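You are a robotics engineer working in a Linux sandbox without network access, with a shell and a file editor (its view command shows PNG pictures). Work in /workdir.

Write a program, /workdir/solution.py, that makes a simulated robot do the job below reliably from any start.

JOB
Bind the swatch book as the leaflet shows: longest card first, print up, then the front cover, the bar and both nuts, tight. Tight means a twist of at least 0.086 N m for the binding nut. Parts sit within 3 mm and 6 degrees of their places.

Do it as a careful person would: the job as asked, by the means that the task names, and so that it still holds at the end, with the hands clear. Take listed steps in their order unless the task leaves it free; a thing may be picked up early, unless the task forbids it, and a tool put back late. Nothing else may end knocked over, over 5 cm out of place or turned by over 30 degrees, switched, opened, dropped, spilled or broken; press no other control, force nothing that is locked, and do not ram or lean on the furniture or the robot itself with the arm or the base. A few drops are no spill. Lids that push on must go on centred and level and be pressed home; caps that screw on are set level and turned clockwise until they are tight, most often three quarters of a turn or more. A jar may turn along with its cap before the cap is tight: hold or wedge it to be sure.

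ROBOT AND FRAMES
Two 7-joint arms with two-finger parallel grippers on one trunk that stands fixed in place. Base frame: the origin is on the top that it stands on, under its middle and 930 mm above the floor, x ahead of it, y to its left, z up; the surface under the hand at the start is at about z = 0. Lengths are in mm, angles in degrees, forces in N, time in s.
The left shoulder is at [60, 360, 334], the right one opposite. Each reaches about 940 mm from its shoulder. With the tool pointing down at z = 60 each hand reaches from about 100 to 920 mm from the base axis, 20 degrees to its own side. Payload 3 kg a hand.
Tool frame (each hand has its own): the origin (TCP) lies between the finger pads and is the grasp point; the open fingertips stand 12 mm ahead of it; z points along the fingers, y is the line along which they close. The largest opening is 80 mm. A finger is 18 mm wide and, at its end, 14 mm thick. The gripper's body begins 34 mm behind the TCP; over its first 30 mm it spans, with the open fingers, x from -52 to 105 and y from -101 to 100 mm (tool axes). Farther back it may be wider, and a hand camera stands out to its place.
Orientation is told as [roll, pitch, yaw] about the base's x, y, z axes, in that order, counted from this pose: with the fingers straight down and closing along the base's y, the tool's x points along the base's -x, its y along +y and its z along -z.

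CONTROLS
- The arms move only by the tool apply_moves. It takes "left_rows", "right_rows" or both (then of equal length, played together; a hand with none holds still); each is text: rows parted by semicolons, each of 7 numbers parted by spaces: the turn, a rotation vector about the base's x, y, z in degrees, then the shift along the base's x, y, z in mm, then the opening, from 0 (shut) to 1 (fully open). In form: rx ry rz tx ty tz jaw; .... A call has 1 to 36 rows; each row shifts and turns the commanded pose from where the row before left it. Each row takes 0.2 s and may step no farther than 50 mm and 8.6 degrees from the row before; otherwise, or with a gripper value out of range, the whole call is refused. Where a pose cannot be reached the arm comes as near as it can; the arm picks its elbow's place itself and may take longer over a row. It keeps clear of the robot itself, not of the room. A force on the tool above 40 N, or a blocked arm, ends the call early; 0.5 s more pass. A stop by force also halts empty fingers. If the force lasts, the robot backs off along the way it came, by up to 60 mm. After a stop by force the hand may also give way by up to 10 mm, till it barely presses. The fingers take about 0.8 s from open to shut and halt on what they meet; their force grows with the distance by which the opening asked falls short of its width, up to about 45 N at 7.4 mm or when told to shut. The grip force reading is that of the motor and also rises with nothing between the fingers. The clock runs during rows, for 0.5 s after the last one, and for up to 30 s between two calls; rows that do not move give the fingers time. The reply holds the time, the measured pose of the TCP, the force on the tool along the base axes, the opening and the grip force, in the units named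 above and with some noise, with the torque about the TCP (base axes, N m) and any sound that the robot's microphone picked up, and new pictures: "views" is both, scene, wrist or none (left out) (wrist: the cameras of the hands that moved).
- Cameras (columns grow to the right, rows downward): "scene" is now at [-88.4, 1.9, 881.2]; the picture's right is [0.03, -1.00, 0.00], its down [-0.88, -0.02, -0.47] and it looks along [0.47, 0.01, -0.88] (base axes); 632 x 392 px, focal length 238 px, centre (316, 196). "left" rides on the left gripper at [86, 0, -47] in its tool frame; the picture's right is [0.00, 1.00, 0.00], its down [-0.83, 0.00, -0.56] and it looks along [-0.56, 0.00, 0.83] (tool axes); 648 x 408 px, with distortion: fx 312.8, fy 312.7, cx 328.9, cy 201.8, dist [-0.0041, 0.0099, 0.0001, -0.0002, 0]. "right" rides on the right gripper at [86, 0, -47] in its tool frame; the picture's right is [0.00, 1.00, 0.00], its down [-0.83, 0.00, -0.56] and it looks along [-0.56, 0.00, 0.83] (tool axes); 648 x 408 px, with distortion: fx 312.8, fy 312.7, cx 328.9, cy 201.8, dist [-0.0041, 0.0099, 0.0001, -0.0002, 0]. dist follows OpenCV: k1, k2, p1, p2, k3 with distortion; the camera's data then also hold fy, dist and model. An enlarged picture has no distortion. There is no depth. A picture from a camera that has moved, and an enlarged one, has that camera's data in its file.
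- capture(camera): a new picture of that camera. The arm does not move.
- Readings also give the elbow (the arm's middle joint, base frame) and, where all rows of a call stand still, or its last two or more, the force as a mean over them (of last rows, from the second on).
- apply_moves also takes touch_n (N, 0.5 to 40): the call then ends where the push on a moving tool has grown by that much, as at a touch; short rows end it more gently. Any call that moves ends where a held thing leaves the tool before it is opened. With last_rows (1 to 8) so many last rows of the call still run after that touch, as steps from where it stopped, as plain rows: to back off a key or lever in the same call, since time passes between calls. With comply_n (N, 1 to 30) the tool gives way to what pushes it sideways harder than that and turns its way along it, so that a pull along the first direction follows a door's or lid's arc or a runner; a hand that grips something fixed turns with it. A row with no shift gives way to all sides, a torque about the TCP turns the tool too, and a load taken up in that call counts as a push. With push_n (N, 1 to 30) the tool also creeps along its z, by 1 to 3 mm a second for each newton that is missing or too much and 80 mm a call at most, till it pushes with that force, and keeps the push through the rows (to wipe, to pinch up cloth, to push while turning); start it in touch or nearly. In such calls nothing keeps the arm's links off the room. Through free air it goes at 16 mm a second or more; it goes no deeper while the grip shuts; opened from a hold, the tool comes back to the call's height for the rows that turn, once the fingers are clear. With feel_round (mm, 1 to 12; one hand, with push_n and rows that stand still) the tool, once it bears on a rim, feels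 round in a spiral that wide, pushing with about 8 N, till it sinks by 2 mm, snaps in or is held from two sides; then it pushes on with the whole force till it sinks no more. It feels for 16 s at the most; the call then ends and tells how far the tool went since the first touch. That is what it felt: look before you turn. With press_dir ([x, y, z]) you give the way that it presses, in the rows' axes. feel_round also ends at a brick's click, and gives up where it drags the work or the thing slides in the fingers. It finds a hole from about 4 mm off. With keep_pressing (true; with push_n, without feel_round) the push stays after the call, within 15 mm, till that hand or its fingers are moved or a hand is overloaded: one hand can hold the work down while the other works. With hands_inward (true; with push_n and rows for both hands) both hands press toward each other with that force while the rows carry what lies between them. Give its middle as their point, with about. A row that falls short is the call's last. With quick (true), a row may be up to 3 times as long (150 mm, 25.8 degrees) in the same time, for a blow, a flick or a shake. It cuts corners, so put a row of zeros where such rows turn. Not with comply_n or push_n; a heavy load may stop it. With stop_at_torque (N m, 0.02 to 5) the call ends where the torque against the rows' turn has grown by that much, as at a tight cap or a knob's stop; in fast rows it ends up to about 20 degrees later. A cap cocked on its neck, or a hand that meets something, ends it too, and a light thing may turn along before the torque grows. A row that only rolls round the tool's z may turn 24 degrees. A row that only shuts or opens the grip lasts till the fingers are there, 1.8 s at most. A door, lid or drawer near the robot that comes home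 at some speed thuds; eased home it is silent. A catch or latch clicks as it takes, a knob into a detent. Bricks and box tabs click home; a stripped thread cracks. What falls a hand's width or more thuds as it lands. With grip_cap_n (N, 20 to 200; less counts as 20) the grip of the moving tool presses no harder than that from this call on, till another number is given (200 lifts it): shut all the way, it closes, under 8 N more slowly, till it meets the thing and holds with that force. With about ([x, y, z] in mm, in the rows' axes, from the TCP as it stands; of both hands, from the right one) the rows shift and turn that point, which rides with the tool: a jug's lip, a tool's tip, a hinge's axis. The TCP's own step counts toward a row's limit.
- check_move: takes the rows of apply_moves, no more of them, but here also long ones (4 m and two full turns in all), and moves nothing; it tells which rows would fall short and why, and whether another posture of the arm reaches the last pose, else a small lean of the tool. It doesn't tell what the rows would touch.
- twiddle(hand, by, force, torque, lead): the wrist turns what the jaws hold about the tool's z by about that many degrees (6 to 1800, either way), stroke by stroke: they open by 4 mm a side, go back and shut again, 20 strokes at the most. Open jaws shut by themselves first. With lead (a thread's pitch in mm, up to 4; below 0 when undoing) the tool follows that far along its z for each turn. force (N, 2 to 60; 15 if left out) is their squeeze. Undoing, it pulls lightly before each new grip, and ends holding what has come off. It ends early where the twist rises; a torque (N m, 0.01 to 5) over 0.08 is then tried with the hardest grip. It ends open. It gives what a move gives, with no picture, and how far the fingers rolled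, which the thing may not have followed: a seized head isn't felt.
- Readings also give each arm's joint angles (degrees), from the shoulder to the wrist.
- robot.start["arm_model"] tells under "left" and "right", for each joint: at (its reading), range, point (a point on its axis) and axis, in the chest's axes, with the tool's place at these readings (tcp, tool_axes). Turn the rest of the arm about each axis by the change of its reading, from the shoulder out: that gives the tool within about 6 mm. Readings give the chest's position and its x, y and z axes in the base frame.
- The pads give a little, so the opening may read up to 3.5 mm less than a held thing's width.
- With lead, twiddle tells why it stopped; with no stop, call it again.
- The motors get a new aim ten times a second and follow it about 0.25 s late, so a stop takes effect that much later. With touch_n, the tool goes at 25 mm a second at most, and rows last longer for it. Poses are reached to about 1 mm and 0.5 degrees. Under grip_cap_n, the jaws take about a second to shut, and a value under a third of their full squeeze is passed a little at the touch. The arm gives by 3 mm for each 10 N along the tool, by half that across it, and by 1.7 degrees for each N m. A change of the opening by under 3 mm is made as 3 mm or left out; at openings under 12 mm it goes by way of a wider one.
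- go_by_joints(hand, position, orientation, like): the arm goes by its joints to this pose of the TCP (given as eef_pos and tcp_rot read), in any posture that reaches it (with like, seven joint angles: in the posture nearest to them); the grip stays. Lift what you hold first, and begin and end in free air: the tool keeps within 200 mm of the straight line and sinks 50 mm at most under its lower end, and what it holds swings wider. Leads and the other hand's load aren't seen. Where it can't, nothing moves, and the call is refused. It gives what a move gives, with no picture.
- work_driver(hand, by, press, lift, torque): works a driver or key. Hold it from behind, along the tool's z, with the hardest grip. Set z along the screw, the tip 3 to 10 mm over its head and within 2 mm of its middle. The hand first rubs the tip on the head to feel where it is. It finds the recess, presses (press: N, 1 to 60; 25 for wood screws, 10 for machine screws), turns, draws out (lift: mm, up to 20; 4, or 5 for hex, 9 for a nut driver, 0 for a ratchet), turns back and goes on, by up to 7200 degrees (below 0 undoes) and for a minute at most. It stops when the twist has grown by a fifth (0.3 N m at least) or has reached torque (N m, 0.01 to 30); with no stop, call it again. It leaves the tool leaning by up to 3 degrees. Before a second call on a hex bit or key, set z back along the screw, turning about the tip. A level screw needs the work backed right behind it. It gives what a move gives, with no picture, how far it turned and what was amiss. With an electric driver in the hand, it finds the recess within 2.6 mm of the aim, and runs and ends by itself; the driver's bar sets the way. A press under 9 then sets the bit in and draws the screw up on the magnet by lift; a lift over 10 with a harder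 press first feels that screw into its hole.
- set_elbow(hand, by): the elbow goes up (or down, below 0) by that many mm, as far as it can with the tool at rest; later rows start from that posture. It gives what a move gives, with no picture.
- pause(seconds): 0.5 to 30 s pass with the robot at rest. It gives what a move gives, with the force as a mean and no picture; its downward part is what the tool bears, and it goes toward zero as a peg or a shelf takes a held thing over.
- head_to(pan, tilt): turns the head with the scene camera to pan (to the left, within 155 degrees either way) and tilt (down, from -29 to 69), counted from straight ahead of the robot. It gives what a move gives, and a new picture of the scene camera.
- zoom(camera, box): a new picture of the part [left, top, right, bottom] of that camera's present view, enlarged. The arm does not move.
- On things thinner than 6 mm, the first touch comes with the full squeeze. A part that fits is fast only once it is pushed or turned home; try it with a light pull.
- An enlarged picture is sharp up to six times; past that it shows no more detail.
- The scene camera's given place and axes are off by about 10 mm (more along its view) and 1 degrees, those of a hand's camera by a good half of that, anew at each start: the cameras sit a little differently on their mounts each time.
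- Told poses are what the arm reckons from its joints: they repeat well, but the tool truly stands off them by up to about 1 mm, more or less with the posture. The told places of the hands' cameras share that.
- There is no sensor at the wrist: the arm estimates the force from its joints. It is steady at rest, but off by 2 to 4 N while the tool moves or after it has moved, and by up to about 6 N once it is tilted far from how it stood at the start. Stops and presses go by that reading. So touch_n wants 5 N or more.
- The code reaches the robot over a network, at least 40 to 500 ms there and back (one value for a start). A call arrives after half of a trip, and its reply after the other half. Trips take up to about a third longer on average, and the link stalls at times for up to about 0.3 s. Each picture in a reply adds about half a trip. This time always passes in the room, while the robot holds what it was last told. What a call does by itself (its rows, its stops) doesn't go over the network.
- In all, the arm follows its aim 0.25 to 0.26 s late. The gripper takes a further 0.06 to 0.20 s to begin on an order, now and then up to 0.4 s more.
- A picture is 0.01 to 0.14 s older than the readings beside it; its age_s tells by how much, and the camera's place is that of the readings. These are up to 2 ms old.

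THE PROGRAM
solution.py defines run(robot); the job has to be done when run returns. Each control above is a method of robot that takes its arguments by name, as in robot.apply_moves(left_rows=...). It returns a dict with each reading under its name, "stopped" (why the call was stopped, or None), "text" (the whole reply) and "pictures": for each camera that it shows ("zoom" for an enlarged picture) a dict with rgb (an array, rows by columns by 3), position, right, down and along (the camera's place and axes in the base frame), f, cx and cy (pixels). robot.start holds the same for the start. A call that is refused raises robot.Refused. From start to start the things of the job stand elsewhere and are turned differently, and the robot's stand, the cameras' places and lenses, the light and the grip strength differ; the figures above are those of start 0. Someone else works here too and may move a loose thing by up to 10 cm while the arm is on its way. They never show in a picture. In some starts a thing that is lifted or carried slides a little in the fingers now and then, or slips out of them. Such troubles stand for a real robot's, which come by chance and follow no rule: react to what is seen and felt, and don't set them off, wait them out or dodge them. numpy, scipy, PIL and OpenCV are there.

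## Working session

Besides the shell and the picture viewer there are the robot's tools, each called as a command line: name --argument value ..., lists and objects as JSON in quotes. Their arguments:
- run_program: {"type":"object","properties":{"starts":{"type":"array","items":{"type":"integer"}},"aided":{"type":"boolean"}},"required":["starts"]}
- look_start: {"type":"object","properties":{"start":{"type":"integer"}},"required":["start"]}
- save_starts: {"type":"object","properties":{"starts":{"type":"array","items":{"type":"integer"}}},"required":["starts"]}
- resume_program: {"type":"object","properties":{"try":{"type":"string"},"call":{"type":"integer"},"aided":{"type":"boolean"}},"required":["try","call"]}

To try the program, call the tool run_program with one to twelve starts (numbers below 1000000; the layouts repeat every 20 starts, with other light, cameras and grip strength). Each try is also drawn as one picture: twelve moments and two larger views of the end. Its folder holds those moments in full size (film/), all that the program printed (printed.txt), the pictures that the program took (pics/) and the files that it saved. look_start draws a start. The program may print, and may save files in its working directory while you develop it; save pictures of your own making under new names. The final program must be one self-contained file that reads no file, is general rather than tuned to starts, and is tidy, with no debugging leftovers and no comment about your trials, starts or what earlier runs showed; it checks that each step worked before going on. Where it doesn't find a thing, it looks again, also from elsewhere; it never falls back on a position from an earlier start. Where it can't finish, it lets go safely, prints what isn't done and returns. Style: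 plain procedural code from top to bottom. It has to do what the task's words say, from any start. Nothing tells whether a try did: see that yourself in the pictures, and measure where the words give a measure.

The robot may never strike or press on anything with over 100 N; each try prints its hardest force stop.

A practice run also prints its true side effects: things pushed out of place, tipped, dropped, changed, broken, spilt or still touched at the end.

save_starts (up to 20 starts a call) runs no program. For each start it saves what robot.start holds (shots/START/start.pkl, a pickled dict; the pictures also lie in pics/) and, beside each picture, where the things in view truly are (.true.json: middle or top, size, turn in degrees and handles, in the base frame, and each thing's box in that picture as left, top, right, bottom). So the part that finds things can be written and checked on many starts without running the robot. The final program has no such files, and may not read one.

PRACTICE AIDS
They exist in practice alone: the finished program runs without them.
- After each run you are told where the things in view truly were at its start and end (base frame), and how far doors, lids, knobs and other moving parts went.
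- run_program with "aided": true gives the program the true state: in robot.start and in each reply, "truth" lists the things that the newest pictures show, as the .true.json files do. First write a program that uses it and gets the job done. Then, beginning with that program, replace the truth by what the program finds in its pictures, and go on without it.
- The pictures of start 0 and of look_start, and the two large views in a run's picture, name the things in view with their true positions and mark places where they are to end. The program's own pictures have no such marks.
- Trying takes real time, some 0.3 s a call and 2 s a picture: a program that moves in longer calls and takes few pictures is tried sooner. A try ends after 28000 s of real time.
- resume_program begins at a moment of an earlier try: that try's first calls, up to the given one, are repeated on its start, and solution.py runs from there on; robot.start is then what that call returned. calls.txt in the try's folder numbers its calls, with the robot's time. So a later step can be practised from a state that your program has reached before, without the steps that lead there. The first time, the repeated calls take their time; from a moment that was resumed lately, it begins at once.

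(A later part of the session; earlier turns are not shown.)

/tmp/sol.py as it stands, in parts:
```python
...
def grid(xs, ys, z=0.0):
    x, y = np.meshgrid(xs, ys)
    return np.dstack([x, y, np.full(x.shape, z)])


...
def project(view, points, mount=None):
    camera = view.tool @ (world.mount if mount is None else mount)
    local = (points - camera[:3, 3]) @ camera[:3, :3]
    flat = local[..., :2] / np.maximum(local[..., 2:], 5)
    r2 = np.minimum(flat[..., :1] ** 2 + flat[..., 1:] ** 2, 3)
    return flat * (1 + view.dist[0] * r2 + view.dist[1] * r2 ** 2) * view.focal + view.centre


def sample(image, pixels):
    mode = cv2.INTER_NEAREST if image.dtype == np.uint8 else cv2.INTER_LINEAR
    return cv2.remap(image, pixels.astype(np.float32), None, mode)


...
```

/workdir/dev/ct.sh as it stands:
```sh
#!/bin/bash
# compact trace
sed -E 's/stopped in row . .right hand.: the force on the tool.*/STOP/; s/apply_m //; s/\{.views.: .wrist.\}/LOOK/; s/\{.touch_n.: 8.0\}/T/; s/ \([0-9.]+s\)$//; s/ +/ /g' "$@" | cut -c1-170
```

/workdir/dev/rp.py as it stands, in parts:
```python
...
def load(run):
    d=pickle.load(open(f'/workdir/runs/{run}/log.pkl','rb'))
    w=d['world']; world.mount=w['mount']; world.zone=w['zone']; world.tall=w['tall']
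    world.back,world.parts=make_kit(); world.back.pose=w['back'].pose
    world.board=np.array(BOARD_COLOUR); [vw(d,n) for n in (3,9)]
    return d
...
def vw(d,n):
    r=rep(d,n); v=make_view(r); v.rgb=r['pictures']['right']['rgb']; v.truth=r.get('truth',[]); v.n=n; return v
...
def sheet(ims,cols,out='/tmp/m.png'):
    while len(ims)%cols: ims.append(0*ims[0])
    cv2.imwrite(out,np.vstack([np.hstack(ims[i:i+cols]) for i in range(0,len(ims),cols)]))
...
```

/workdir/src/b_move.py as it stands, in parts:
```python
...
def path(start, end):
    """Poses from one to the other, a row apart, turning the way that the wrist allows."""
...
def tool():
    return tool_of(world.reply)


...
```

```bash
cd /workdir && echo == 78; sed -n 38,100p runs/019_start78/trace.txt | dev/ct.sh; echo == 61;  sed -n 93,140p runs/019_start61/trace.txt | dev/ct.sh
```

```text
== 78
#32 53.8 1 {'grip_cap_n': 20} [486.9, -7.0, 26.3] [0.0, 0.3, 0.0] F [0.6, 0.7, 0.8] w 47.4 
#33 56.4 2 T [486.9, -7.2, 75.6] [0.0, 0.3, 0.0] F [1.0, -1.2, -0.6] w 47.4 
DROP red card carry 3 5
#34 58.2 4 [381.7, 104.9, 76.1] [-0.2, 0.2, -0.1] F [0.3, -0.3, 0.7] w 56.2 
#35 60.2 1 LOOK [381.7, 104.9, 76.0] [-0.2, 0.2, -0.1] F [0.2, -0.3, 0.7] w 28.9 
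DROPPED T[333.0, 93.0, 38.0] -90.0 68
#36 62.6 1 LOOK [381.8, 104.8, 75.9] [-0.2, 0.2, -0.1] F [0.2, -0.3, 0.7] w 0.0 
 measure_held None
#37 64.0 1 [381.8, 104.8, 75.8] [-0.2, 0.2, -0.1] F [0.2, -0.3, 0.7] w 60.3 
 choose_grip [10. 0. 5.5] [ 0. -0. 0.]
#38 65.3 3 [382.6, 105.2, 90.9] [0.3, 0.3, -0.1] F [-0.3, -0.2, 0.2] w 60.3 
#39 66.0 1 LOOK [382.5, 105.3, 91.1] [0.3, 0.2, -0.1] F [-0.1, -0.3, 0.2] w 60.3 
 track red card None T[333.0, 93.0, 38.0] -90.0 68
 hunt red card None T[333.0, 93.0, 38.0] -90.0 68
#40 68.7 10 [321.3, 100.4, 360.5] [0.3, 14.7, 0.5] F [0.8, -1.0, 0.2] w 60.3 
#41 69.5 1 LOOK [321.3, 100.4, 360.4] [0.2, 14.9, 0.4] F [0.8, -1.0, 0.1] w 60.3 
 choose_grip [10. 0. 5.5] [ 0. -0. 0.]
#42 72.4 10 [391.2, 92.3, 91.2] [-0.1, 0.0, 2.9] F [-0.4, -1.0, 1.5] w 60.3 
#43 73.1 1 LOOK [391.2, 92.0, 91.6] [-0.1, 0.0, 2.9] F [-0.5, -1.1, 1.5] w 60.3 
 track red card None T[333.0, 93.0, 38.0] -90.0 68
 hunt red card [368.7 91.9 22. ] [ 0. 0. 177.] T[333.0, 93.0, 38.0] -90.0 68
 choose_grip [10. 0. 5.5] [ 0. -0. 0.]
#44 79.1 22 [315.4, 94.1, 91.2] [-0.1, 0.1, 176.9] F [1.6, -0.6, -0.1] w 60.3 
#45 79.8 1 LOOK [315.9, 94.3, 91.2] [-0.1, 0.1, 176.9] F [1.4, -0.7, 0.2] w 60.3 
 track red card None T[333.0, 93.0, 38.0] -90.0 68
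 hunt red card [311.6 105.5 21.5] [ 1.5 -8.5 -3.1] T[333.0, 93.0, 38.0] -90.0 68
 choose_grip [10. 0. 4.] [ 0. -0. 0.]
#46 86.5 25 [362.0, 103.0, 96.6] [1.5, -8.6, -3.2] F [-1.7, -0.2, -0.9] w 60.3 
#47 87.2 1 LOOK [362.0, 103.0, 96.8] [1.5, -8.7, -3.0] F [-1.2, -0.3, -0.8] w 60.3 
 track red card None T[333.0, 93.0, 38.0] -90.0 68
 hunt red card None T[333.0, 93.0, 38.0] -90.0 68
#48 90.4 12 [371.2, -28.3, 361.1] [0.2, 14.9, 0.3] F [0.6, 0.3, 0.4] w 60.3 
#49 91.1 1 LOOK [371.6, -28.1, 360.9] [0.0, 14.9, 0.2] F [0.6, 0.4, 0.4] w 60.3 
 choose_grip [10. 0. 5.5] [ 0. -0. 0.]
#50 94.4 12 [389.4, 96.5, 90.6] [0.1, 0.0, -3.2] F [-0.1, -0.8, -0.2] w 60.3 
#51 95.1 1 LOOK [389.1, 96.4, 90.8] [0.1, 0.0, -3.2] F [-0.2, -0.8, -0.1] w 60.3 
 track red card None T[333.0, 93.0, 38.0] -90.0 68
 hunt red card None T[333.0, 93.0, 38.0] -90.0 68
#52 98.4 12 [371.4, 231.1, 360.0] [-0.2, 14.9, -0.1] F [-0.2, 0.3, -0.4] w 60.3 
#53 99.2 1 LOOK [371.6, 230.8, 360.2] [-0.1, 14.9, -0.1] F [-0.2, 0.3, -0.3] w 60.3 
#54 100.7 4 [452.0, 100.5, 360.1] [0.2, 15.4, 0.0] F [0.5, 0.3, -0.2] w 60.3 
#55 101.4 1 LOOK [452.1, 100.6, 360.0] [0.0, 15.4, 0.0] F [0.5, 0.3, -0.1] w 60.3 
 choose_grip [10. 0. 5.5] [ 0. -0. 0.]
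#56 108.6 31 [281.2, 88.6, 91.1] [-0.1, -0.3, 177.2] F [-0.1, -1.8, 1.1] w 60.3 
#57 109.3 1 LOOK [281.2, 88.5, 91.4] [-0.1, -0.2, 177.2] F [-0.1, -1.8, 0.9] w 60.3 
 track red card None T[333.0, 93.0, 38.0] -90.0 68
 hunt red card [276.8 100.3 -6.1] [0.5 4.6 1.8] T[333.0, 93.0, 38.0] -90.0 68
 choose_grip [-114. 0. 10.] [ 0. -0. 180.]
#58 111.6 4 [205.8, 98.1, 85.2] [-0.5, -4.7, -178.5] F [0.6, 0.1, 0.2] w 60.3 
#59 112.3 1 LOOK [205.9, 98.0, 85.2] [-0.5, -4.7, -178.4] F [0.5, 0.1, 0.2] w 60.3 
 track red card None T[333.0, 93.0, 38.0] -90.0 68
 hunt red card None T[333.0, 93.0, 38.0] -90.0 68
 place =========== red card False book [371.8 105. 15. ] [0. 0. 0.1]
#60 114.0 5 [206.0, 98.3, 250.4] [-0.5, -4.6, -178.4] F [1.4, -0.2, -0.7] w 60.3 
== 61
#66 125.1 4 [375.4, -82.1, 75.5] [-0.3, 0.1, 0.0] F [0.4, -0.6, -0.4] w 56.2 
#67 127.1 1 LOOK [375.4, -82.5, 75.5] [-0.2, 0.1, 0.0] F [0.3, -0.3, -0.3] w 28.4 
DROPPED T[323.0, -119.0, 18.0] -94.0 15
#68 129.2 1 LOOK [375.4, -82.5, 75.4] [-0.2, 0.1, 0.0] F [0.4, -0.4, -0.6] w 0.0 
 measure_held None
#69 131.1 1 [375.4, -82.5, 75.3] [-0.2, 0.1, 0.0] F [0.4, -0.4, -0.4] w 60.2 
 choose_grip [10. 0. 10.] [ 0. -0. 0.]
#70 132.6 3 [375.4, -82.4, 96.7] [-0.2, 0.1, 0.0] F [-0.3, 1.3, -0.9] w 60.2 
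#71 133.6 1 LOOK [375.4, -82.4, 96.6] [-0.2, 0.1, 0.0] F [-0.2, 1.2, -1.0] w 60.2 
 track green card None T[323.0, -119.0, 18.0] -94.0 15
 hunt green card [ 322.9 -117.9 20.6] [ 14.4 0.2 176.1] T[323.0, -119.0, 18.0] -94.0 15
 choose_grip [-18.8 0. 10. ] [ 0. -0. 180.]
#72 135.8 2 [309.7, -114.7, 94.1] [-14.4, -0.7, -3.5] F [0.9, 0.3, -0.6] w 60.2 
#73 136.7 1 LOOK [310.0, -114.5, 94.0] [-14.4, -0.5, -3.5] F [0.6, 0.3, -0.6] w 60.2 
 track green card [ 322.9 -118.1 20.3] [ 14.4 0.2 176. ] T[323.0, -119.0, 18.0] -94.0 15
 choose_grip [-18.8 0. 10. ] [ 0. -0. 180.]
#74 140.6 2 T [309.6, -115.6, 34.1] [-14.4, -0.1, -3.9] F [1.2, 1.3, 0.6] w 60.2 STOP
#75 141.8 1 T [309.5, -115.2, 34.1] [-14.4, -0.1, -3.9] F [1.2, 0.9, 1.1] w 60.2 STOP
#76 142.7 1 LOOK [309.5, -115.2, 34.1] [-14.4, -0.1, -3.9] F [1.2, 0.9, 0.8] w 60.2 
 track green card None T[323.0, -119.0, 19.0] -94.0 16
 choose_grip [-18.8 0. 10. ] [ 0. -0. 180.]
#77 144.6 4 [309.8, -115.1, 93.7] [-14.3, -0.2, -4.4] F [0.9, 1.3, -1.3] w 60.2 
#78 145.6 1 LOOK [309.8, -115.1, 93.6] [-14.3, -0.2, -4.4] F [0.8, 1.5, -1.3] w 60.2 
 track green card [ 323.6 -118.2 20.5] [ 14.5 0.3 176. ] T[323.0, -118.0, 20.0] -94.0 17
 choose_grip [-18.8 0. 10. ] [ 0. -0. 180.]
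#79 149.4 2 T [310.3, -114.4, 34.0] [-14.2, -0.1, -3.9] F [0.5, 1.1, 0.9] w 60.2 STOP
#80 150.5 1 T [310.5, -114.0, 34.1] [-14.6, -0.3, -3.9] F [0.6, 1.0, 0.7] w 60.2 STOP
#81 151.5 1 LOOK [310.5, -114.0, 34.1] [-14.6, -0.3, -3.9] F [1.1, 1.2, 0.8] w 60.2 
 track green card None T[323.0, -118.0, 20.0] -94.0 17
 choose_grip [-18.8 0. 10. ] [ 0. -0. 180.]
#82 153.3 4 [310.6, -114.8, 94.1] [-14.7, -0.3, -3.9] F [0.4, 0.5, 0.2] w 60.2 
#83 154.2 1 LOOK [310.6, -114.8, 94.1] [-14.7, -0.3, -3.9] F [0.5, 0.6, 0.3] w 60.2 
 track green card [ 323.9 -118.2 20.6] [ 14.5 0.3 176. ] T[323.0, -118.0, 20.0] -94.0 17
 choose_grip [-18.8 0. 10. ] [ 0. -0. 180.]
#84 158.0 2 T [310.6, -115.1, 34.0] [-14.2, -0.1, -3.8] F [0.9, 0.9, 1.9] w 60.2 STOP
#85 159.2 1 T [310.5, -114.6, 34.1] [-14.3, -0.1, -3.9] F [0.0, 0.4, 0.7] w 60.2 STOP
#86 160.2 1 LOOK [310.5, -114.6, 34.1] [-14.4, -0.1, -4.0] F [0.4, 0.3, 0.7] w 60.2 
 track green card None T[323.0, -118.0, 20.0] -94.0 17
 choose_grip [-18.8 0. 10. ] [ 0. -0. 180.]
#87 162.0 4 [311.2, -115.3, 94.7] [-14.2, -0.2, -4.0] F [1.9, 0.3, -0.7] w 60.2 
#88 162.9 1 LOOK [311.1, -115.2, 94.6] [-14.2, -0.2, -4.0] F [1.7, 0.4, -0.6] w 60.2 
 track green card [ 323.5 -117.8 20.7] [ 14.6 0.3 176. ] T[323.0, -118.0, 20.0] -94.0 17
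 choose_grip [10. 0. 10.] [ 0. -0. 0.]
#89 168.7 23 [281.2, -112.7, 94.0] [14.5, 0.0, 175.7] F [0.3, 0.6, 0.7] w 60.2 
#90 172.1 2 T [282.1, -111.7, 38.0] [14.3, 0.5, 175.7] F [-0.1, -0.3, 1.3] w 60.2 STOP
#91 173.3 1 T [281.9, -112.1, 37.9] [14.1, 0.5, 175.7] F [1.1, 0.7, 0.5] w 60.2 STOP
#92 174.2 1 LOOK [282.0, -112.0, 38.1] [14.2, 0.5, 175.7] F [1.1, 0.8, 0.4] w 60.2 
 track green card [ 323. -117.2 20.7] [ 17.2 -0. 175.9] T[323.0, -118.0, 20.0] -94.0 17
```

```bash
cd /workdir && grep -n -E 'DROP|=====' runs/019_start56/trace.txt | dev/ct.sh; grep -n -E 'DROP|=====' runs/019_start72/trace.txt | dev/ct.sh; echo == 56; sed -n 545,600p runs/019_start56/trace.txt | dev/ct.sh; tail -12 runs/019_start75/trace.txt | cut -c1-260
```

```text
54: place =========== red card True book [372.2 -44.8 15. ] [0. 0. 0.3]
81: place =========== blue card True book [372.7 -44.8 15. ] [0. 0. 0.3]
106: place =========== green card True book [372.7 -44.8 15. ] [0. 0. 0.3]
116:DROP white card lift 5 7
119:DROPPED T[450.0, 67.0, 21.0] -90.0 0
147: place =========== white card True book [372.7 -44.8 15. ] [0. 0. 0.3]
174: place =========== purple card True book [372.7 -44.8 15. ] [0. 0. 0.3]
199: place =========== orange card True book [372.7 -44.5 15. ] [0. 0. 0.3]
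251:DROP yellow card lift 5 7
254:DROPPED T[464.0, 144.0, 21.0] -89.0 0
455: place =========== yellow card True book [372.9 -44.6 15. ] [0. 0. 0.3]
481: place =========== front cover True book [372.9 -44.6 15. ] [0. 0. 0.3]
493:DROP bar carry 6 13
496:DROPPED T[439.0, -34.0, 15.0] 19.0 0
532: place =========== bar True book [372.9 -44.6 15. ] [0. 0. 0.3]
544:DROP outer nut carry 6 10
547:DROPPED T[524.0, -20.0, 17.0] -90.0 0 T[452.0, -53.0, 17.0] -90.0 180
690: place =========== outer nut False book [372.9 -44.6 15. ] [0. 0. 0.3]
40:DROP red card carry 2 5
43:DROPPED T[379.0, -147.0, 17.0] -90.0 3
77: place =========== red card True book [371.6 -95.2 15. ] [ 0. 0. -0.1]
102: place =========== blue card True book [371.6 -95.2 15. ] [ 0. 0. -0.1]
129: place =========== green card True book [371.6 -95.2 15. ] [ 0. 0. -0.1]
155: place =========== white card True book [371.6 -95.2 15. ] [ 0. 0. -0.1]
181: place =========== purple card True book [371.6 -95.1 15. ] [ 0. 0. -0.1]
207: place =========== orange card True book [371.6 -95.1 15. ] [ 0. 0. -0.1]
227:DROP yellow card lift 2 4
230:DROPPED T[360.0, -95.0, 34.0] -90.0 0
243: place =========== yellow card True book [371.6 -95.1 15. ] [ 0. 0. -0.1]
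268: place =========== front cover True book [371.6 -95.1 15. ] [ 0. 0. -0.1]
279:DROP bar carry 7 13
282:DROPPED T[465.0, -56.0, 15.0] -154.0 180
316: place =========== bar True book [371.6 -95.1 15. ] [ 0. 0. -0.1]
339: place =========== outer nut True book [371.6 -95.1 15. ] [ 0. 0. -0.1]
351:DROP inner nut carry 1 5
354:DROPPED T[452.0, -77.0, 17.0] -90.0 0 T[396.0, -95.0, 58.0] -90.0 0
384: place =========== inner nut True book [371.6 -95.1 15. ] [ 0. 0. -0.1]
== 56
#363 638.8 8 [408.8, -47.5, 82.8] [0.1, 0.1, 0.5] F [-1.7, -1.8, 0.0] w 28.3 
#364 640.1 1 LOOK [408.9, -47.5, 82.8] [0.1, 0.2, 0.5] F [-1.6, -1.9, -0.1] w 14.4 
DROPPED T[524.0, -20.0, 17.0] -90.0 0 T[452.0, -53.0, 17.0] -90.0 180
#365 641.2 1 LOOK [408.9, -47.5, 82.8] [0.1, 0.2, 0.5] F [-1.6, -1.7, -0.1] w 0.0 
 measure_held None
#366 642.6 1 [408.9, -47.5, 82.8] [0.1, 0.2, 0.5] F [-1.7, -1.7, 0.0] w 32.0 
 choose_grip [0. 0. 8.5] [ 0. -0. 0.]
#367 643.9 3 [408.8, -47.3, 94.9] [-0.4, -0.2, 0.5] F [-0.8, -1.0, 0.2] w 32.0 
#368 644.8 1 LOOK [409.0, -47.2, 95.1] [-0.3, -0.1, 0.5] F [-0.9, -0.7, 0.3] w 32.0 
 track outer nut None T[524.0, -20.0, 17.0] -90.0 0 T[452.0, -53.0, 17.0] -90.0 180
 hunt outer nut [448.8 -52.5 22.9] [ 0. -0. 0.] T[524.0, -20.0, 17.0] -90.0 0 T[452.0, -53.0, 17.0] -90.0 180
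 choose_grip [0. 0. 2.5] [ 0. -0. 30.]
#369 647.1 6 [449.1, -52.7, 89.6] [0.0, -0.1, 30.0] F [-1.6, -1.5, -0.8] w 32.0 
#370 648.0 1 LOOK [448.8, -52.7, 89.6] [-0.1, -0.1, 29.9] F [-1.6, -1.5, -0.8] w 32.0 
 track outer nut [450.3 -53.7 22.6] [-0. -0. -0.] T[524.0, -20.0, 17.0] -90.0 0 T[452.0, -53.0, 17.0] -90.0 180
 choose_grip [0. 0. 2.5] [ 0. -0. 30.]
#371 651.4 2 T [449.8, -53.8, 24.9] [-0.1, -0.1, 29.9] F [-0.1, -2.7, 0.9] w 32.0 
#372 652.3 1 LOOK [449.7, -53.8, 25.2] [0.0, -0.1, 29.9] F [0.0, -2.7, 0.9] w 32.0 
 track outer nut [453.1 -51.8 19.1] [ 2. -1.9 -0. ] T[524.0, -20.0, 17.0] -90.0 0 T[452.0, -53.0, 17.0] -90.0 180
 choose_grip [0. 0. 5.2] [ 0. -0. 30.]
#373 654.0 4 [452.8, -51.5, 88.1] [0.9, -2.3, 29.9] F [-2.9, -1.1, -0.4] w 32.0 
#374 654.9 1 LOOK [452.9, -51.4, 88.1] [0.8, -2.3, 29.9] F [-3.0, -1.0, -0.5] w 32.0 
 track outer nut [452. -52.9 19.3] [ 2. -1.9 -0. ] T[524.0, -20.0, 17.0] -90.0 0 T[452.0, -53.0, 17.0] -90.0 180
 choose_grip [0. 0. 5.] [ 0. -0. 30.]
#375 658.3 2 T [452.4, -53.0, 24.5] [0.9, -2.8, 30.4] F [-2.6, -3.5, 2.3] w 32.0 
#376 659.1 1 LOOK [452.3, -53.1, 24.4] [0.9, -2.8, 30.4] F [-2.7, -3.6, 2.2] w 32.0 
 track outer nut [453. -52. 19.4] [ 2. -1.9 -0. ] T[524.0, -20.0, 17.0] -90.0 0 T[452.0, -53.0, 17.0] -90.0 180
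#377 660.9 1 {'grip_cap_n': 20} [452.3, -53.0, 24.4] [0.9, -2.8, 30.4] F [-2.6, -3.7, 2.3] w 19.4 
#378 664.1 2 T [452.0, -53.8, 84.6] [0.9, -2.8, 30.4] F [-1.9, -2.4, -0.4] w 19.4 
#379 665.2 2 [396.6, -44.6, 85.5] [0.1, -0.3, 30.3] F [-0.3, -0.6, 0.7] w 19.4 
#380 666.1 1 LOOK [396.6, -44.6, 85.3] [0.1, -0.2, 30.4] F [-0.4, -0.7, 0.7] w 19.4 
 measure_held [1.3 0.8 3. ] [-0.2 4.3 30.4]
#381 668.4 1 [397.9, -44.1, 83.5] [-0.4, 4.4, 30.9] F [-3.1, -1.6, 0.5] w 19.4 
#382 669.3 1 LOOK [397.9, -44.1, 83.6] [-0.4, 4.3, 30.9] F [-3.0, -1.6, 0.5] w 19.4 
 measure_held [1.4 0.7 3. ] [-0.2 4.3 30.4]
#383 670.8 1 T [398.4, -43.8, 66.1] [0.0, 4.1, 30.4] F [-2.5, -3.0, 0.1] w 19.4 
#384 671.6 1 LOOK [398.4, -43.7, 66.3] [0.0, 4.1, 30.5] F [-3.0, -3.1, -0.1] w 19.4 
 measure_held [1.3 0.6 3.1] [-0.2 4.3 30.4]
#385 672.9 1 [398.7, -43.5, 66.5] [0.0, 4.1, 30.5] F [-1.2, -2.3, 0.4] w 32.4 
 choose_grip [0. 0. 2.5] [ 0. -0. 0.]
#386 675.0 7 [397.6, -44.3, 131.7] [0.0, 0.2, 0.0] F [-1.6, -3.3, 0.1] w 32.4 
#387 675.9 1 LOOK [397.3, -44.2, 131.4] [0.0, 0.2, 0.2] F [-1.8, -3.1, 0.3] w 32.4 
 track outer nut None T[524.0, -20.0, 17.0] -90.0 0 T[396.0, -46.0, 52.0] -89.0 180
 hunt outer nut [395.2 -45.4 57. ] [ 0. -0. -0.] T[524.0, -20.0, 17.0] -90.0 0 T[396.0, -46.0, 52.0] -89.0 180
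 choose_grip [0. 0. 2.5] [ 0. -0. 0.]
#388 677.6 3 [395.0, -46.0, 122.9] [0.0, 0.2, 0.2] F [-3.0, -0.9, 2.3] w 32.4 
#389 678.6 1 LOOK [395.0, -45.9, 123.2] [0.0, 0.2, 0.2] F [-3.1, -1.0, 2.3] w 32.4 
 track outer nut [395.2 -45.4 56.9] [ 0. -0. -0.] T[524.0, -20.0, 17.0] -90.0 0 T[396.0, -46.0, 52.0] -89.0 180
 choose_grip [0. 0. 2.5] [ 0. -0. 0.]
#390 682.1 2 T [395.3, -45.5, 59.1] [-0.1, -0.1, -0.2] F [-2.1, -2.8, 4.3] w 32.4 
#391 683.0 1 LOOK [395.3, -45.5, 59.3] [-0.1, -0.1, -0.2] F [-2.2, -2.9, 4.3] w 32.4 
 track outer nut [395.1 -45.2 56.3] [ 0. -0. -0.] T[524.0, -20.0, 17.0] -90.0 0 T[396.0, -46.0, 52.0] -89.0 180
#392 684.8 1 {'grip_cap_n': 20} [395.3, -45.5, 59.4] [-0.1, -0.1, -0.2] F [-2.0, -3.0, 4.6] w 19.4 
#393 686.4 1 T [395.1, -45.0, 82.9] [-0.1, -0.1, -0.2] F [-0.7, -0.4, -0.5] w 19.4 
#394 687.2 1 [397.6, -45.4, 83.9] [-0.1, -0.1, 0.3] F [-1.5, -1.4, -0.6] w 19.4 
#395 688.1 1 LOOK [397.5, -45.3, 83.8] [-0.1, -0.1, 0.3] F [-1.6, -1.4, -0.7] w 19.4 
    track blue card [296.2 -32.8  14.3] [-0.   0.1  0.1] T[297.0, -33.0, 13.0] -90.0 0 (0.0s)
    choose_grip [-41.6   0.   10. ] [  0.  -0. 180.] (0.1s)
#98 194.1 apply_m 4  [291.8, -32.9, 87.7] [0.2, 0.0, 180.0] F [0.7, 0.1, 0.1] w 60.3  
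#99 195.0 apply_m 1 {'views': 'wrist'} [292.0, -32.9, 87.7] [0.3, -0.1, -180.0] F [0.7, 0.0, 0.0] w 60.3  
    track blue card [296.3 -33.   14.3] [-0.   0.2  0.1] T[297.0, -33.0, 13.0] -90.0 0 (0.0s)
    choose_grip [-41.6   0.   10. ] [  0.  -0. 180.] (0.1s)
#100 198.5 apply_m 2 {'touch_n': 8.0} [291.9, -33.0, 34.8] [0.2, 0.0, -179.9] F [-1.2, -0.3, 1.1] w 60.3 stopped in row 2 (right hand): the force on the tool changed by as much as was asked; the commanded pose now l 
#101 199.7 apply_m 1 {'touch_n': 8.0} [291.8, -33.0, 34.6] [0.0, -0.3, -179.9] F [0.5, 0.6, 1.2] w 60.2 stopped in row 1 (right hand): the force on the tool changed by as much as was asked; the commanded pose now l 
#102 200.6 apply_m 1 {'views': 'wrist'} [291.9, -33.2, 34.7] [0.0, -0.3, -179.9] F [0.2, 0.3, 1.0] w 60.3  
    track blue card [296.3 -32.9  14.3] [-0.   0.2  0.1] T[297.0, -33.0, 13.0] -90.0 0 (0.0s)
    place =========== blue card False book [372.  -94.9  15. ] [ 0.  0. -0.] (8.4s)
#103 202.8 apply_m 6  [292.2, -34.3, 250.1] [-0.1, -0.2, 179.9] F [-0.4, 1.4, -0.1] w 60.3  
```

```bash
cd /workdir && sed -n 200,456p runs/019_start56/trace.txt | dev/ct.sh | grep -v -E 'LOOK|choose_grip' | cut -c1-150 | head -150
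```

```text
#131 251.8 25 [422.7, 146.7, 90.7] [-0.1, 20.2, -179.6] F [-3.0, -0.9, -0.7] w 60.3 
 track yellow card [464.4 145.5 21.6] [-0. -0. 0.3] T[465.0, 145.0, 21.0] -90.0 0
#133 256.1 2 T [421.4, 144.8, 25.8] [0.0, 20.1, -179.7] F [-2.4, -2.2, 3.6] w 60.3 
 track yellow card [464.1 145.4 21.5] [-0. -0.1 0.2] T[465.0, 145.0, 21.0] -90.0 0
#135 258.9 1 {'grip_cap_n': 20} [421.8, 144.5, 25.8] [-0.1, 20.1, -179.7] F [-2.0, -1.4, 1.2] w 47.5 
#136 261.5 2 T [421.9, 144.9, 74.6] [-0.1, 20.1, -179.7] F [-5.1, -0.3, -0.2] w 47.5 
#137 263.6 6 [318.0, -45.5, 74.7] [0.0, 20.0, -179.6] F [-3.2, -0.8, 0.6] w 47.5 
 measure_held [-54.2 0.3 6. ] [ -0.7 18.4 178.9]
#139 267.2 1 [318.6, -44.0, 77.1] [-0.8, 18.3, 179.1] F [-2.3, -0.9, -1.9] w 47.5 
 measure_held [-54.2 0.2 6.1] [ -0.7 18.4 179. ]
#141 269.8 1 T [318.5, -44.5, 63.6] [-0.8, 18.3, 179.1] F [-2.0, -2.2, -1.2] w 47.5 STOP
#142 270.7 1 T [318.4, -44.5, 59.1] [-0.2, 18.2, 179.3] F [-2.6, -2.9, -0.5] w 47.5 
 measure_held [-53.6 0.1 7.2] [ -1.1 13.4 179. ]
#144 274.8 1 T [318.0, -45.1, 76.9] [-0.3, 18.2, 179.3] F [-3.5, -0.2, -1.4] w 47.5 
#145 275.7 1 [319.2, -44.1, 76.9] [-0.8, 18.3, 179.1] F [-3.7, -1.5, -0.9] w 47.5 
 measure_held [-53.5 0.1 7.5] [ -1.7 13.2 178.8]
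#147 279.3 1 [319.3, -44.4, 78.9] [-1.8, 13.5, 179.0] F [-4.1, -1.6, 0.5] w 47.5 
 measure_held [-53.9 -0. 4.4] [ -1.2 16. 179.1]
#149 283.3 3 [318.3, -45.0, 75.4] [-1.1, 16.1, 179.5] F [-1.4, -1.2, 0.1] w 47.5 
 measure_held [-54. -0. 4.4] [ -1.1 16. 179.1]
#151 285.8 1 T [318.8, -45.7, 63.1] [-1.0, 16.1, 179.5] F [-3.2, -0.8, 0.3] w 47.5 STOP
#152 286.7 1 T [318.7, -43.7, 59.2] [-1.2, 15.6, 179.4] F [-3.1, -2.0, 0.6] w 47.5 
 measure_held [-53.3 -0. 4. ] [ 0. 10.5 179.9]
#154 290.9 1 T [318.9, -44.5, 75.3] [-1.2, 15.6, 179.5] F [-2.3, -0.6, -2.2] w 47.5 
#155 291.8 1 [318.8, -44.5, 76.2] [-1.1, 16.1, 179.5] F [-2.3, -0.8, -1.8] w 47.5 
 measure_held [-53.3 -0.1 4. ] [ -0.2 10.5 179.8]
#157 295.3 1 T [318.8, -44.6, 76.2] [-1.1, 16.1, 179.5] F [-2.2, -1.0, -1.7] w 47.5 
#158 297.2 6 [422.2, 144.8, 74.4] [0.0, 19.8, 180.0] F [-4.8, -1.5, -0.3] w 47.5 
#159 299.8 2 T [422.0, 144.3, 26.1] [-0.3, 20.2, -179.8] F [-3.9, -0.6, 0.9] w 47.5 
#160 301.2 1 [422.0, 144.3, 26.2] [-0.3, 20.2, -179.8] F [-3.9, -0.5, 1.0] w 60.5 
#161 302.8 4 [422.8, 145.7, 89.6] [0.2, 20.1, -179.7] F [-2.6, -1.6, 0.6] w 60.5 
 track yellow card [464.6 144.9 21.2] [ 0. -0. 0.6] T[465.0, 144.0, 21.0] -90.0 0
#163 307.2 2 T [422.3, 143.7, 26.1] [-0.1, 20.2, -179.4] F [-3.6, -0.2, -0.4] w 60.5 
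 track yellow card [464.6 144.6 21.6] [-0. -0.1 0.5] T[465.0, 144.0, 21.0] -90.0 0
#165 309.9 1 {'grip_cap_n': 20} [422.3, 143.7, 26.3] [-0.1, 20.2, -179.4] F [-3.8, -0.3, -0.3] w 47.5 
DROP yellow card lift 5 7
#166 312.3 6 [421.9, 144.4, 75.1] [-0.2, 20.2, -179.4] F [-4.0, -0.9, -2.2] w 56.4 
DROPPED T[464.0, 144.0, 21.0] -89.0 0
 measure_held None
#169 317.7 1 [421.9, 144.5, 75.5] [-0.3, 20.3, -179.4] F [-3.0, -0.8, -2.2] w 60.1 
#170 319.1 3 [421.9, 144.6, 89.9] [0.1, 20.2, -179.3] F [-4.3, -0.7, -1.2] w 60.1 
 track yellow card [463.9 144.5 21.6] [-0. -0. 1.1] T[464.0, 144.0, 21.0] -89.0 0
#172 323.4 2 T [422.3, 143.9, 25.9] [0.1, 19.7, -179.3] F [-4.1, -0.6, 2.2] w 60.1 
 track yellow card [463.7 144.5 21.5] [-0.1 -0.1 1. ] T[464.0, 144.0, 21.0] -89.0 0
#174 325.9 1 {'grip_cap_n': 20} [422.4, 144.0, 26.1] [0.0, 19.7, -179.3] F [-3.9, -0.5, 2.1] w 47.5 
#175 328.6 2 T [422.5, 143.6, 74.8] [0.1, 19.7, -179.4] F [-4.3, 0.3, 0.1] w 47.5 
#176 330.5 6 [318.6, -44.5, 75.3] [0.1, 19.3, -179.7] F [-2.9, -0.2, 0.1] w 47.5 
 measure_held [-53.4 0.1 4.7] [ -0. 19.5 179.8]
#178 332.8 1 T [319.4, -44.9, 59.6] [0.1, 19.3, -179.7] F [-6.1, -0.3, 0.3] w 47.5 
 measure_held [-53.3 0.1 4.7] [ -0. 19.5 179.8]
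#180 335.3 1 T [319.2, -45.1, 49.9] [-0.5, 20.1, 179.5] F [-1.8, -0.8, 1.2] w 47.5 STOP
 measure_held [-52.5 0. 6.1] [ -1.4 12.9 179.3]
#182 339.6 1 T [319.5, -45.4, 75.1] [0.1, 20.0, 179.7] F [-2.7, -2.1, -0.6] w 47.5 
#183 340.5 1 [319.5, -44.6, 75.7] [-0.5, 19.5, -179.9] F [-3.8, -0.8, 0.3] w 47.5 
 measure_held [-52.6 0.1 6.1] [ -1.7 13. 179.1]
#185 343.9 1 [319.5, -45.0, 76.8] [-1.8, 12.9, 179.5] F [-1.4, -2.1, 0.3] w 47.5 
 measure_held [-52.8 -0.1 4.5] [ -1. 14.3 179.6]
#187 346.4 1 T [319.9, -44.8, 59.2] [-1.0, 14.3, 179.7] F [-4.0, -0.3, 1.9] w 47.5 
 measure_held [-52.2 -0. 4.2] [ 0.3 9. -179.9]
#189 350.3 1 T [320.7, -44.7, 75.4] [-1.0, 14.3, 179.7] F [-1.6, -1.6, -1.7] w 47.5 
#190 351.1 1 [319.6, -44.5, 75.1] [-1.0, 14.3, 179.7] F [-1.6, -2.7, -1.5] w 47.5 
 measure_held [-52.1 -0. 4.2] [ 0.1 8.9 -179.9]
#192 354.6 1 [320.5, -44.9, 74.8] [0.3, 8.9, -179.4] F [-1.9, 0.1, -1.3] w 47.5 
 measure_held [-52.2 -0. 4.2] [ 0.1 9. -179.9]
#194 357.1 1 T [320.9, -44.7, 63.5] [0.3, 9.0, -179.4] F [-1.5, -0.9, 0.3] w 47.5 STOP
#195 358.0 1 T [320.0, -45.8, 58.4] [-0.2, 9.1, -180.0] F [-1.9, 0.3, 3.1] w 47.5 
 measure_held [-51.6 0. 3.8] [ 0.5 3.1 -179.9]
#197 361.9 1 T [320.0, -45.9, 74.8] [-0.2, 9.1, -180.0] F [-4.2, -0.9, 0.3] w 47.5 
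#198 362.8 1 [320.5, -44.1, 75.7] [0.1, 8.7, -179.5] F [-2.9, -2.4, -0.2] w 47.5 
 measure_held [-51.6 0.1 3.8] [ 0.5 3.1 -179.9]
#200 366.3 1 T [320.4, -44.2, 75.6] [0.1, 8.7, -179.5] F [-3.1, -2.3, -0.4] w 47.5 
#201 368.2 6 [422.2, 144.7, 75.6] [0.2, 19.5, -179.4] F [-3.0, -3.1, -1.2] w 47.5 
#202 370.9 2 T [422.5, 143.7, 25.9] [-0.2, 20.0, -179.5] F [-3.7, 0.0, 1.8] w 47.5 
#203 372.0 1 [422.5, 143.5, 25.9] [-0.2, 20.0, -179.5] F [-3.7, -0.2, 1.8] w 60.5 
#204 373.5 4 [422.8, 143.4, 89.5] [0.2, 20.0, -178.8] F [-2.8, 0.5, -1.1] w 60.5 
 track yellow card [463.2 143.8 21.4] [-0. -0. 0.6] T[464.0, 143.0, 21.0] -90.0 0
#206 377.9 2 T [421.1, 143.6, 26.1] [-0.3, 20.1, -179.5] F [-3.9, -0.5, 2.2] w 60.5 
 track yellow card [463. 144. 21.7] [-0. -0.1 0.6] T[464.0, 143.0, 21.0] -90.0 0
#208 380.5 1 {'grip_cap_n': 20} [421.0, 143.4, 26.2] [-0.3, 20.1, -179.4] F [-4.3, -0.3, 1.9] w 47.5 
#209 383.2 2 T [420.4, 142.9, 75.0] [-0.3, 20.1, -179.4] F [-3.9, -0.1, -1.0] w 47.5 
#210 385.1 6 [319.2, -44.2, 75.9] [-0.3, 19.6, -179.8] F [-1.0, -1.7, 1.0] w 47.5 
 measure_held [-54. 0.1 4.8] [ -0.4 19.9 179.7]
#212 387.4 1 T [318.5, -44.4, 59.2] [-0.3, 19.7, -179.8] F [-7.3, -0.9, 2.7] w 47.5 
 measure_held [-53.4 0. 6.1] [ -0.8 14.5 179.6]
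#214 391.3 1 T [318.5, -45.3, 75.4] [-0.2, 19.9, -179.9] F [-2.5, -1.1, -0.9] w 47.5 
#215 392.2 1 [318.7, -44.0, 76.5] [-0.3, 19.9, -179.9] F [-2.9, -1.5, 0.2] w 47.5 
 measure_held [-53.3 -0.1 6.3] [ -2. 14.4 179.3]
#217 395.7 1 [320.0, -44.9, 77.4] [-2.4, 14.3, 179.6] F [-1.5, -0.4, 0.0] w 47.5 
 measure_held [-53.2 -0. 5.9] [ -2. 14.5 179.1]
#219 398.4 1 T [319.2, -44.1, 62.6] [-1.7, 15.0, 179.2] F [-4.7, -0.9, 2.6] w 47.5 STOP
#220 399.3 1 T [319.4, -44.5, 62.5] [-2.5, 14.2, 179.6] F [-8.5, -0.2, 6.0] w 47.5 
#221 403.1 4 {'push_n': 5, 'feel_round': 2, 'press_dir': [0, 0, -1]} [318.8, -45.6, 46.7] [-1.2, 12.0, 179.8] F [-1.7, -1.3, 2.9] w 47.5 stopped in ro
 measure_held [-52.9 0.1 4.1] [ 0.5 9.1 179.9]
#223 406.5 1 T [319.1, -44.6, 49.0] [-2.4, 14.5, 179.4] F [-3.1, -1.1, 0.9] w 47.5 
 measure_held [-52.8 0.1 4.1] [ 0.5 9.2 180. ]
#225 411.0 1 T [319.5, -45.1, 77.0] [-2.4, 14.4, 179.4] F [-2.6, -0.1, -1.1] w 47.5 
#226 411.8 1 [319.6, -45.0, 76.9] [-1.7, 14.9, 179.6] F [-3.0, -0.3, -0.9] w 47.5 
 measure_held [-52.7 -0. 4.3] [ 0.1 9.1 180. ]
#228 415.2 1 [320.1, -44.1, 74.8] [-0.2, 9.1, 180.0] F [-2.6, -1.6, 1.4] w 47.5 
 measure_held [-52.6 -0. 4.2] [ 0.1 9.1 179.9]
#230 417.6 1 T [319.7, -45.4, 58.5] [0.3, 9.0, -179.9] F [-3.3, -2.6, 2.7] w 47.5 
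 measure_held [-52.7 0.1 4.1] [ 0.1 9. 179.8]
#232 419.7 1 T [319.8, -45.0, 49.7] [0.3, 9.3, 180.0] F [-4.9, -3.3, 5.3] w 47.5 
#233 420.5 1 T [320.5, -44.4, 46.2] [-0.3, 9.0, -179.7] F [-3.4, -1.7, 3.6] w 47.5 
 measure_held [-51.5 -0.2 2.8] [ 0.2 -3.1 -179.6]
#235 425.0 1 T [320.2, -44.8, 74.2] [-0.3, 9.0, -179.8] F [-2.2, -2.0, -1.8] w 47.2 
#236 425.9 1 [320.5, -44.4, 75.2] [0.2, 8.9, -179.7] F [-2.6, 0.3, -1.9] w 47.2 
 measure_held [-51.4 0.1 3.3] [ 0.9 -3.7 -179.9]
#238 429.2 1 T [320.4, -44.4, 75.2] [0.2, 8.9, -179.7] F [-2.7, 0.2, -2.0] w 47.2 
#239 431.2 6 [421.5, 143.3, 75.4] [-0.4, 19.9, -179.5] F [-2.5, -1.8, -1.4] w 47.2 
#240 433.8 2 T [421.4, 143.6, 26.3] [-0.5, 20.0, -179.5] F [-3.9, -0.6, 1.9] w 47.2 
#241 434.9 1 [421.3, 143.5, 26.2] [-0.4, 20.4, -179.5] F [-3.4, 0.2, 1.5] w 60.2 
#242 436.5 4 [421.3, 143.2, 90.1] [0.0, 19.8, -179.3] F [-3.9, -0.2, -1.3] w 60.2 
 track yellow card [459.8 143.9 21.4] [-0. -0. -0.5] T[460.0, 143.0, 21.0] -91.0 0
#244 438.4 1 [417.8, 144.4, 89.9] [0.0, 19.9, 179.6] F [-3.1, -0.3, -0.7] w 60.2 
#245 441.7 2 T [416.9, 144.4, 26.0] [0.1, 20.3, 179.7] F [-1.1, -0.6, -0.1] w 60.2 
 track yellow card [459.7 144.1 21.7] [-0. -0.1 -0.6] T[460.0, 143.0, 21.0] -91.0 0
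#247 444.4 1 {'grip_cap_n': 20} [417.1, 144.0, 26.0] [0.1, 20.3, 179.7] F [-1.4, 0.0, 0.5] w 47.5 
#248 447.1 2 T [417.6, 144.0, 75.3] [0.1, 20.3, 179.7] F [-3.4, 0.5, -0.4] w 47.5 
#249 449.1 6 [317.4, -44.9, 75.5] [0.2, 20.1, -179.7] F [-0.6, 1.4, -0.6] w 47.5 
 measure_held [-54.7 0.2 4.8] [ 0.1 20.1 179.7]
#251 451.7 1 T [318.3, -44.8, 62.8] [0.2, 20.1, -179.8] F [-3.8, -0.8, -1.2] w 47.5 STOP
#252 452.6 1 T [317.7, -44.7, 58.8] [0.2, 20.1, -179.8] F [-3.0, -0.3, 0.3] w 47.5 
 measure_held [-54.1 0.2 5.7] [ 0.1 15.7 179.7]
#254 456.7 1 T [318.1, -44.6, 75.6] [0.2, 20.1, 179.6] F [-2.0, -1.0, 0.5] w 47.5 
#255 457.6 1 [318.1, -44.6, 76.0] [0.2, 20.1, -179.9] F [-3.0, 0.2, -0.8] w 47.5 
 measure_held [-54.1 0.2 5.9] [ -0.2 15.7 179.6]
#257 461.3 1 [318.4, -44.5, 76.9] [-0.5, 15.5, 180.0] F [-2.4, -0.7, -0.1] w 47.5 
 measure_held [-54. 0.2 5.9] [ -0.2 15.7 179.6]
#259 463.6 1 T [318.4, -44.9, 59.8] [-0.5, 15.6, 180.0] F [-3.3, 0.2, 0.5] w 47.5 
 measure_held [-53.8 0.1 5.3] [ -0.2 15.8 179.6]
#261 466.0 1 T [318.3, -44.4, 52.0] [-0.4, 15.5, 179.5] F [-2.0, -1.4, 0.0] w 47.5 STOP
#262 466.9 1 T [318.8, -44.3, 49.5] [-0.1, 16.0, 179.9] F [-7.0, -3.6, 4.2] w 47.5 
 measure_held [-53.4 0. 4.1] [ 0.2 10.1 -179.9]
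#264 471.3 1 T [319.7, -44.4, 75.2] [0.0, 15.8, 179.9] F [-1.4, -1.5, -1.7] w 47.5 
#265 472.2 1 [318.2, -45.2, 77.2] [0.0, 15.8, 180.0] F [-2.1, -0.3, -1.4] w 47.5 
 measure_held [-53.3 -0. 4.1] [ 0.1 10.1 -179.9]
#267 475.7 1 [319.5, -44.2, 75.0] [0.1, 9.8, -180.0] F [-2.4, -2.4, -0.7] w 47.5 
 measure_held [-53.3 0. 4.1] [ 0.1 10.1 -179.9]
#269 478.1 1 T [319.0, -45.6, 58.0] [0.1, 9.9, -179.4] F [-2.6, -0.3, 1.1] w 47.5 
 measure_held [-53.4 0.1 4. ] [ 0.2 10.1 -180. ]
#271 480.2 1 T [319.3, -44.7, 49.1] [0.1, 10.6, -179.6] F [-5.2, -1.7, 7.5] w 47.5 
 measure_held [-53. 0.1 3.7] [ 0.7 3.7 -179.8]
#273 484.7 1 T [319.4, -44.0, 73.2] [0.2, 10.3, -179.4] F [-1.4, -2.0, -1.7] w 47.5 
#274 485.6 1 [319.8, -45.2, 75.0] [0.2, 10.4, -179.9] F [-2.4, 0.4, -0.5] w 47.5 
 measure_held [-52.7 0. 3.9] [ 0.6 3.5 -179.8]
#276 489.3 1 T [319.7, -45.2, 75.0] [0.2, 10.4, -179.9] F [-2.5, 0.5, -0.6] w 47.5 
#277 491.2 6 [417.0, 143.7, 75.7] [0.2, 20.0, 179.8] F [-3.2, -1.6, -0.3] w 47.5 
#278 493.9 2 T [416.9, 143.6, 25.9] [-0.2, 20.4, 179.6] F [-2.8, -1.6, 0.6] w 47.5 
#279 495.0 1 [416.8, 143.6, 25.9] [-0.2, 20.4, 179.6] F [-3.1, -1.5, 0.2] w 60.5 
```

```bash
cd /workdir && export OMP_NUM_THREADS=1 && grep -n -E "LOOK|views" runs/019_start56/trace.txt | awk '{print $1,$2,$7,$8,$9}' | awk -F'[][,]' '$4>200' | head -30; cat > /tmp/r.py <<'EOF'
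import sys; sys.path.insert(0,'/workdir/dev')
from rp import *
d=load('016_start47') if 0 else load('019_start56')
ns=[i+1 for i,(n,k,r) in enumerate(d['log']) if 'pictures' in r and 'right' in (r['pictures'] or {}) and r['right_eef_pos'][2]>100]
print(ns)
EOF
python3 /tmp/r.py; ls runs/016_start47 runs/016_start47/film
```

```text
3:#3 7.3 [319.7, -0.0, 360.1]
5:#5 12.1 [476.3, -170.9, 359.9]
7:#7 14.2 [417.0, -205.5, 360.2]
9:#9 16.3 [416.0, -135.2, 360.2]
11:#11 19.2 [477.0, 89.8, 360.0]
13:#13 21.4 [416.4, 54.3, 359.7]
15:#15 23.4 [416.7, 124.6, 359.6]
17:#17 26.2 [381.4, -40.1, 360.3]
19:#19 28.3 [321.6, -75.8, 360.1]
21:#21 30.3 [321.5, -5.1, 360.4]
[3, 5, 7, 9, 11, 13, 15, 17, 19, 21, 23, 25, 27, 98, 115, 130, 308, 324, 355, 387, 389, 403, 405, 418, 420, 424, 437, 439, 443]
runs/016_start47:
calls.txt
film
film.png
log.pkl
pics
printed.txt
solution.py
trace.txt

runs/016_start47/film:
00_0s.png
01_30s.png
02_58s.png
03_83s.png
04_107s.png
05_138s.png
06_163s.png
07_203s.png
08_256s.png
09_377s.png
10_576s.png
11_748s.png
```

```bash
cd /workdir && export OMP_NUM_THREADS=1 && cat > /tmp/r.py <<'EOF'
import sys; sys.path.insert(0,'/workdir/dev')
from rp import *
d=load('019_start56')
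ims=[]
for n in (17,437):
    v=vw(d,n); print(v.tool[:3,3])
    pts=grid(np.arange(560,190,-0.75),np.arange(200,-290,-0.75),19).transpose(1,0,2)
    im=sample(np.float32(v.rgb),project(v,pts)).astype(np.uint8)[...,::-1].copy()
    for x in range(200,560,50): cv2.putText(im,str(x),(0,int((560-x)/.75)+4),0,.4,(0,255,255),1); cv2.line(im,(30,int((560-x)/.75)),(45,int((560-x)/.75)),(0,255,255))
    for y in range(-250,200,50): cv2.putText(im,str(y),(int((200-y)/.75)-10,12),0,.4,(0,255,255),1); cv2.line(im,(int((200-y)/.75),14),(int((200-y)/.75),28),(0,255,255))
    ims.append(im)
sheet(ims,2)
EOF
python3 /tmp/r.py
```

```text
[381.4 -40.1 360.3]
[397.1 -44.3 132. ]
```

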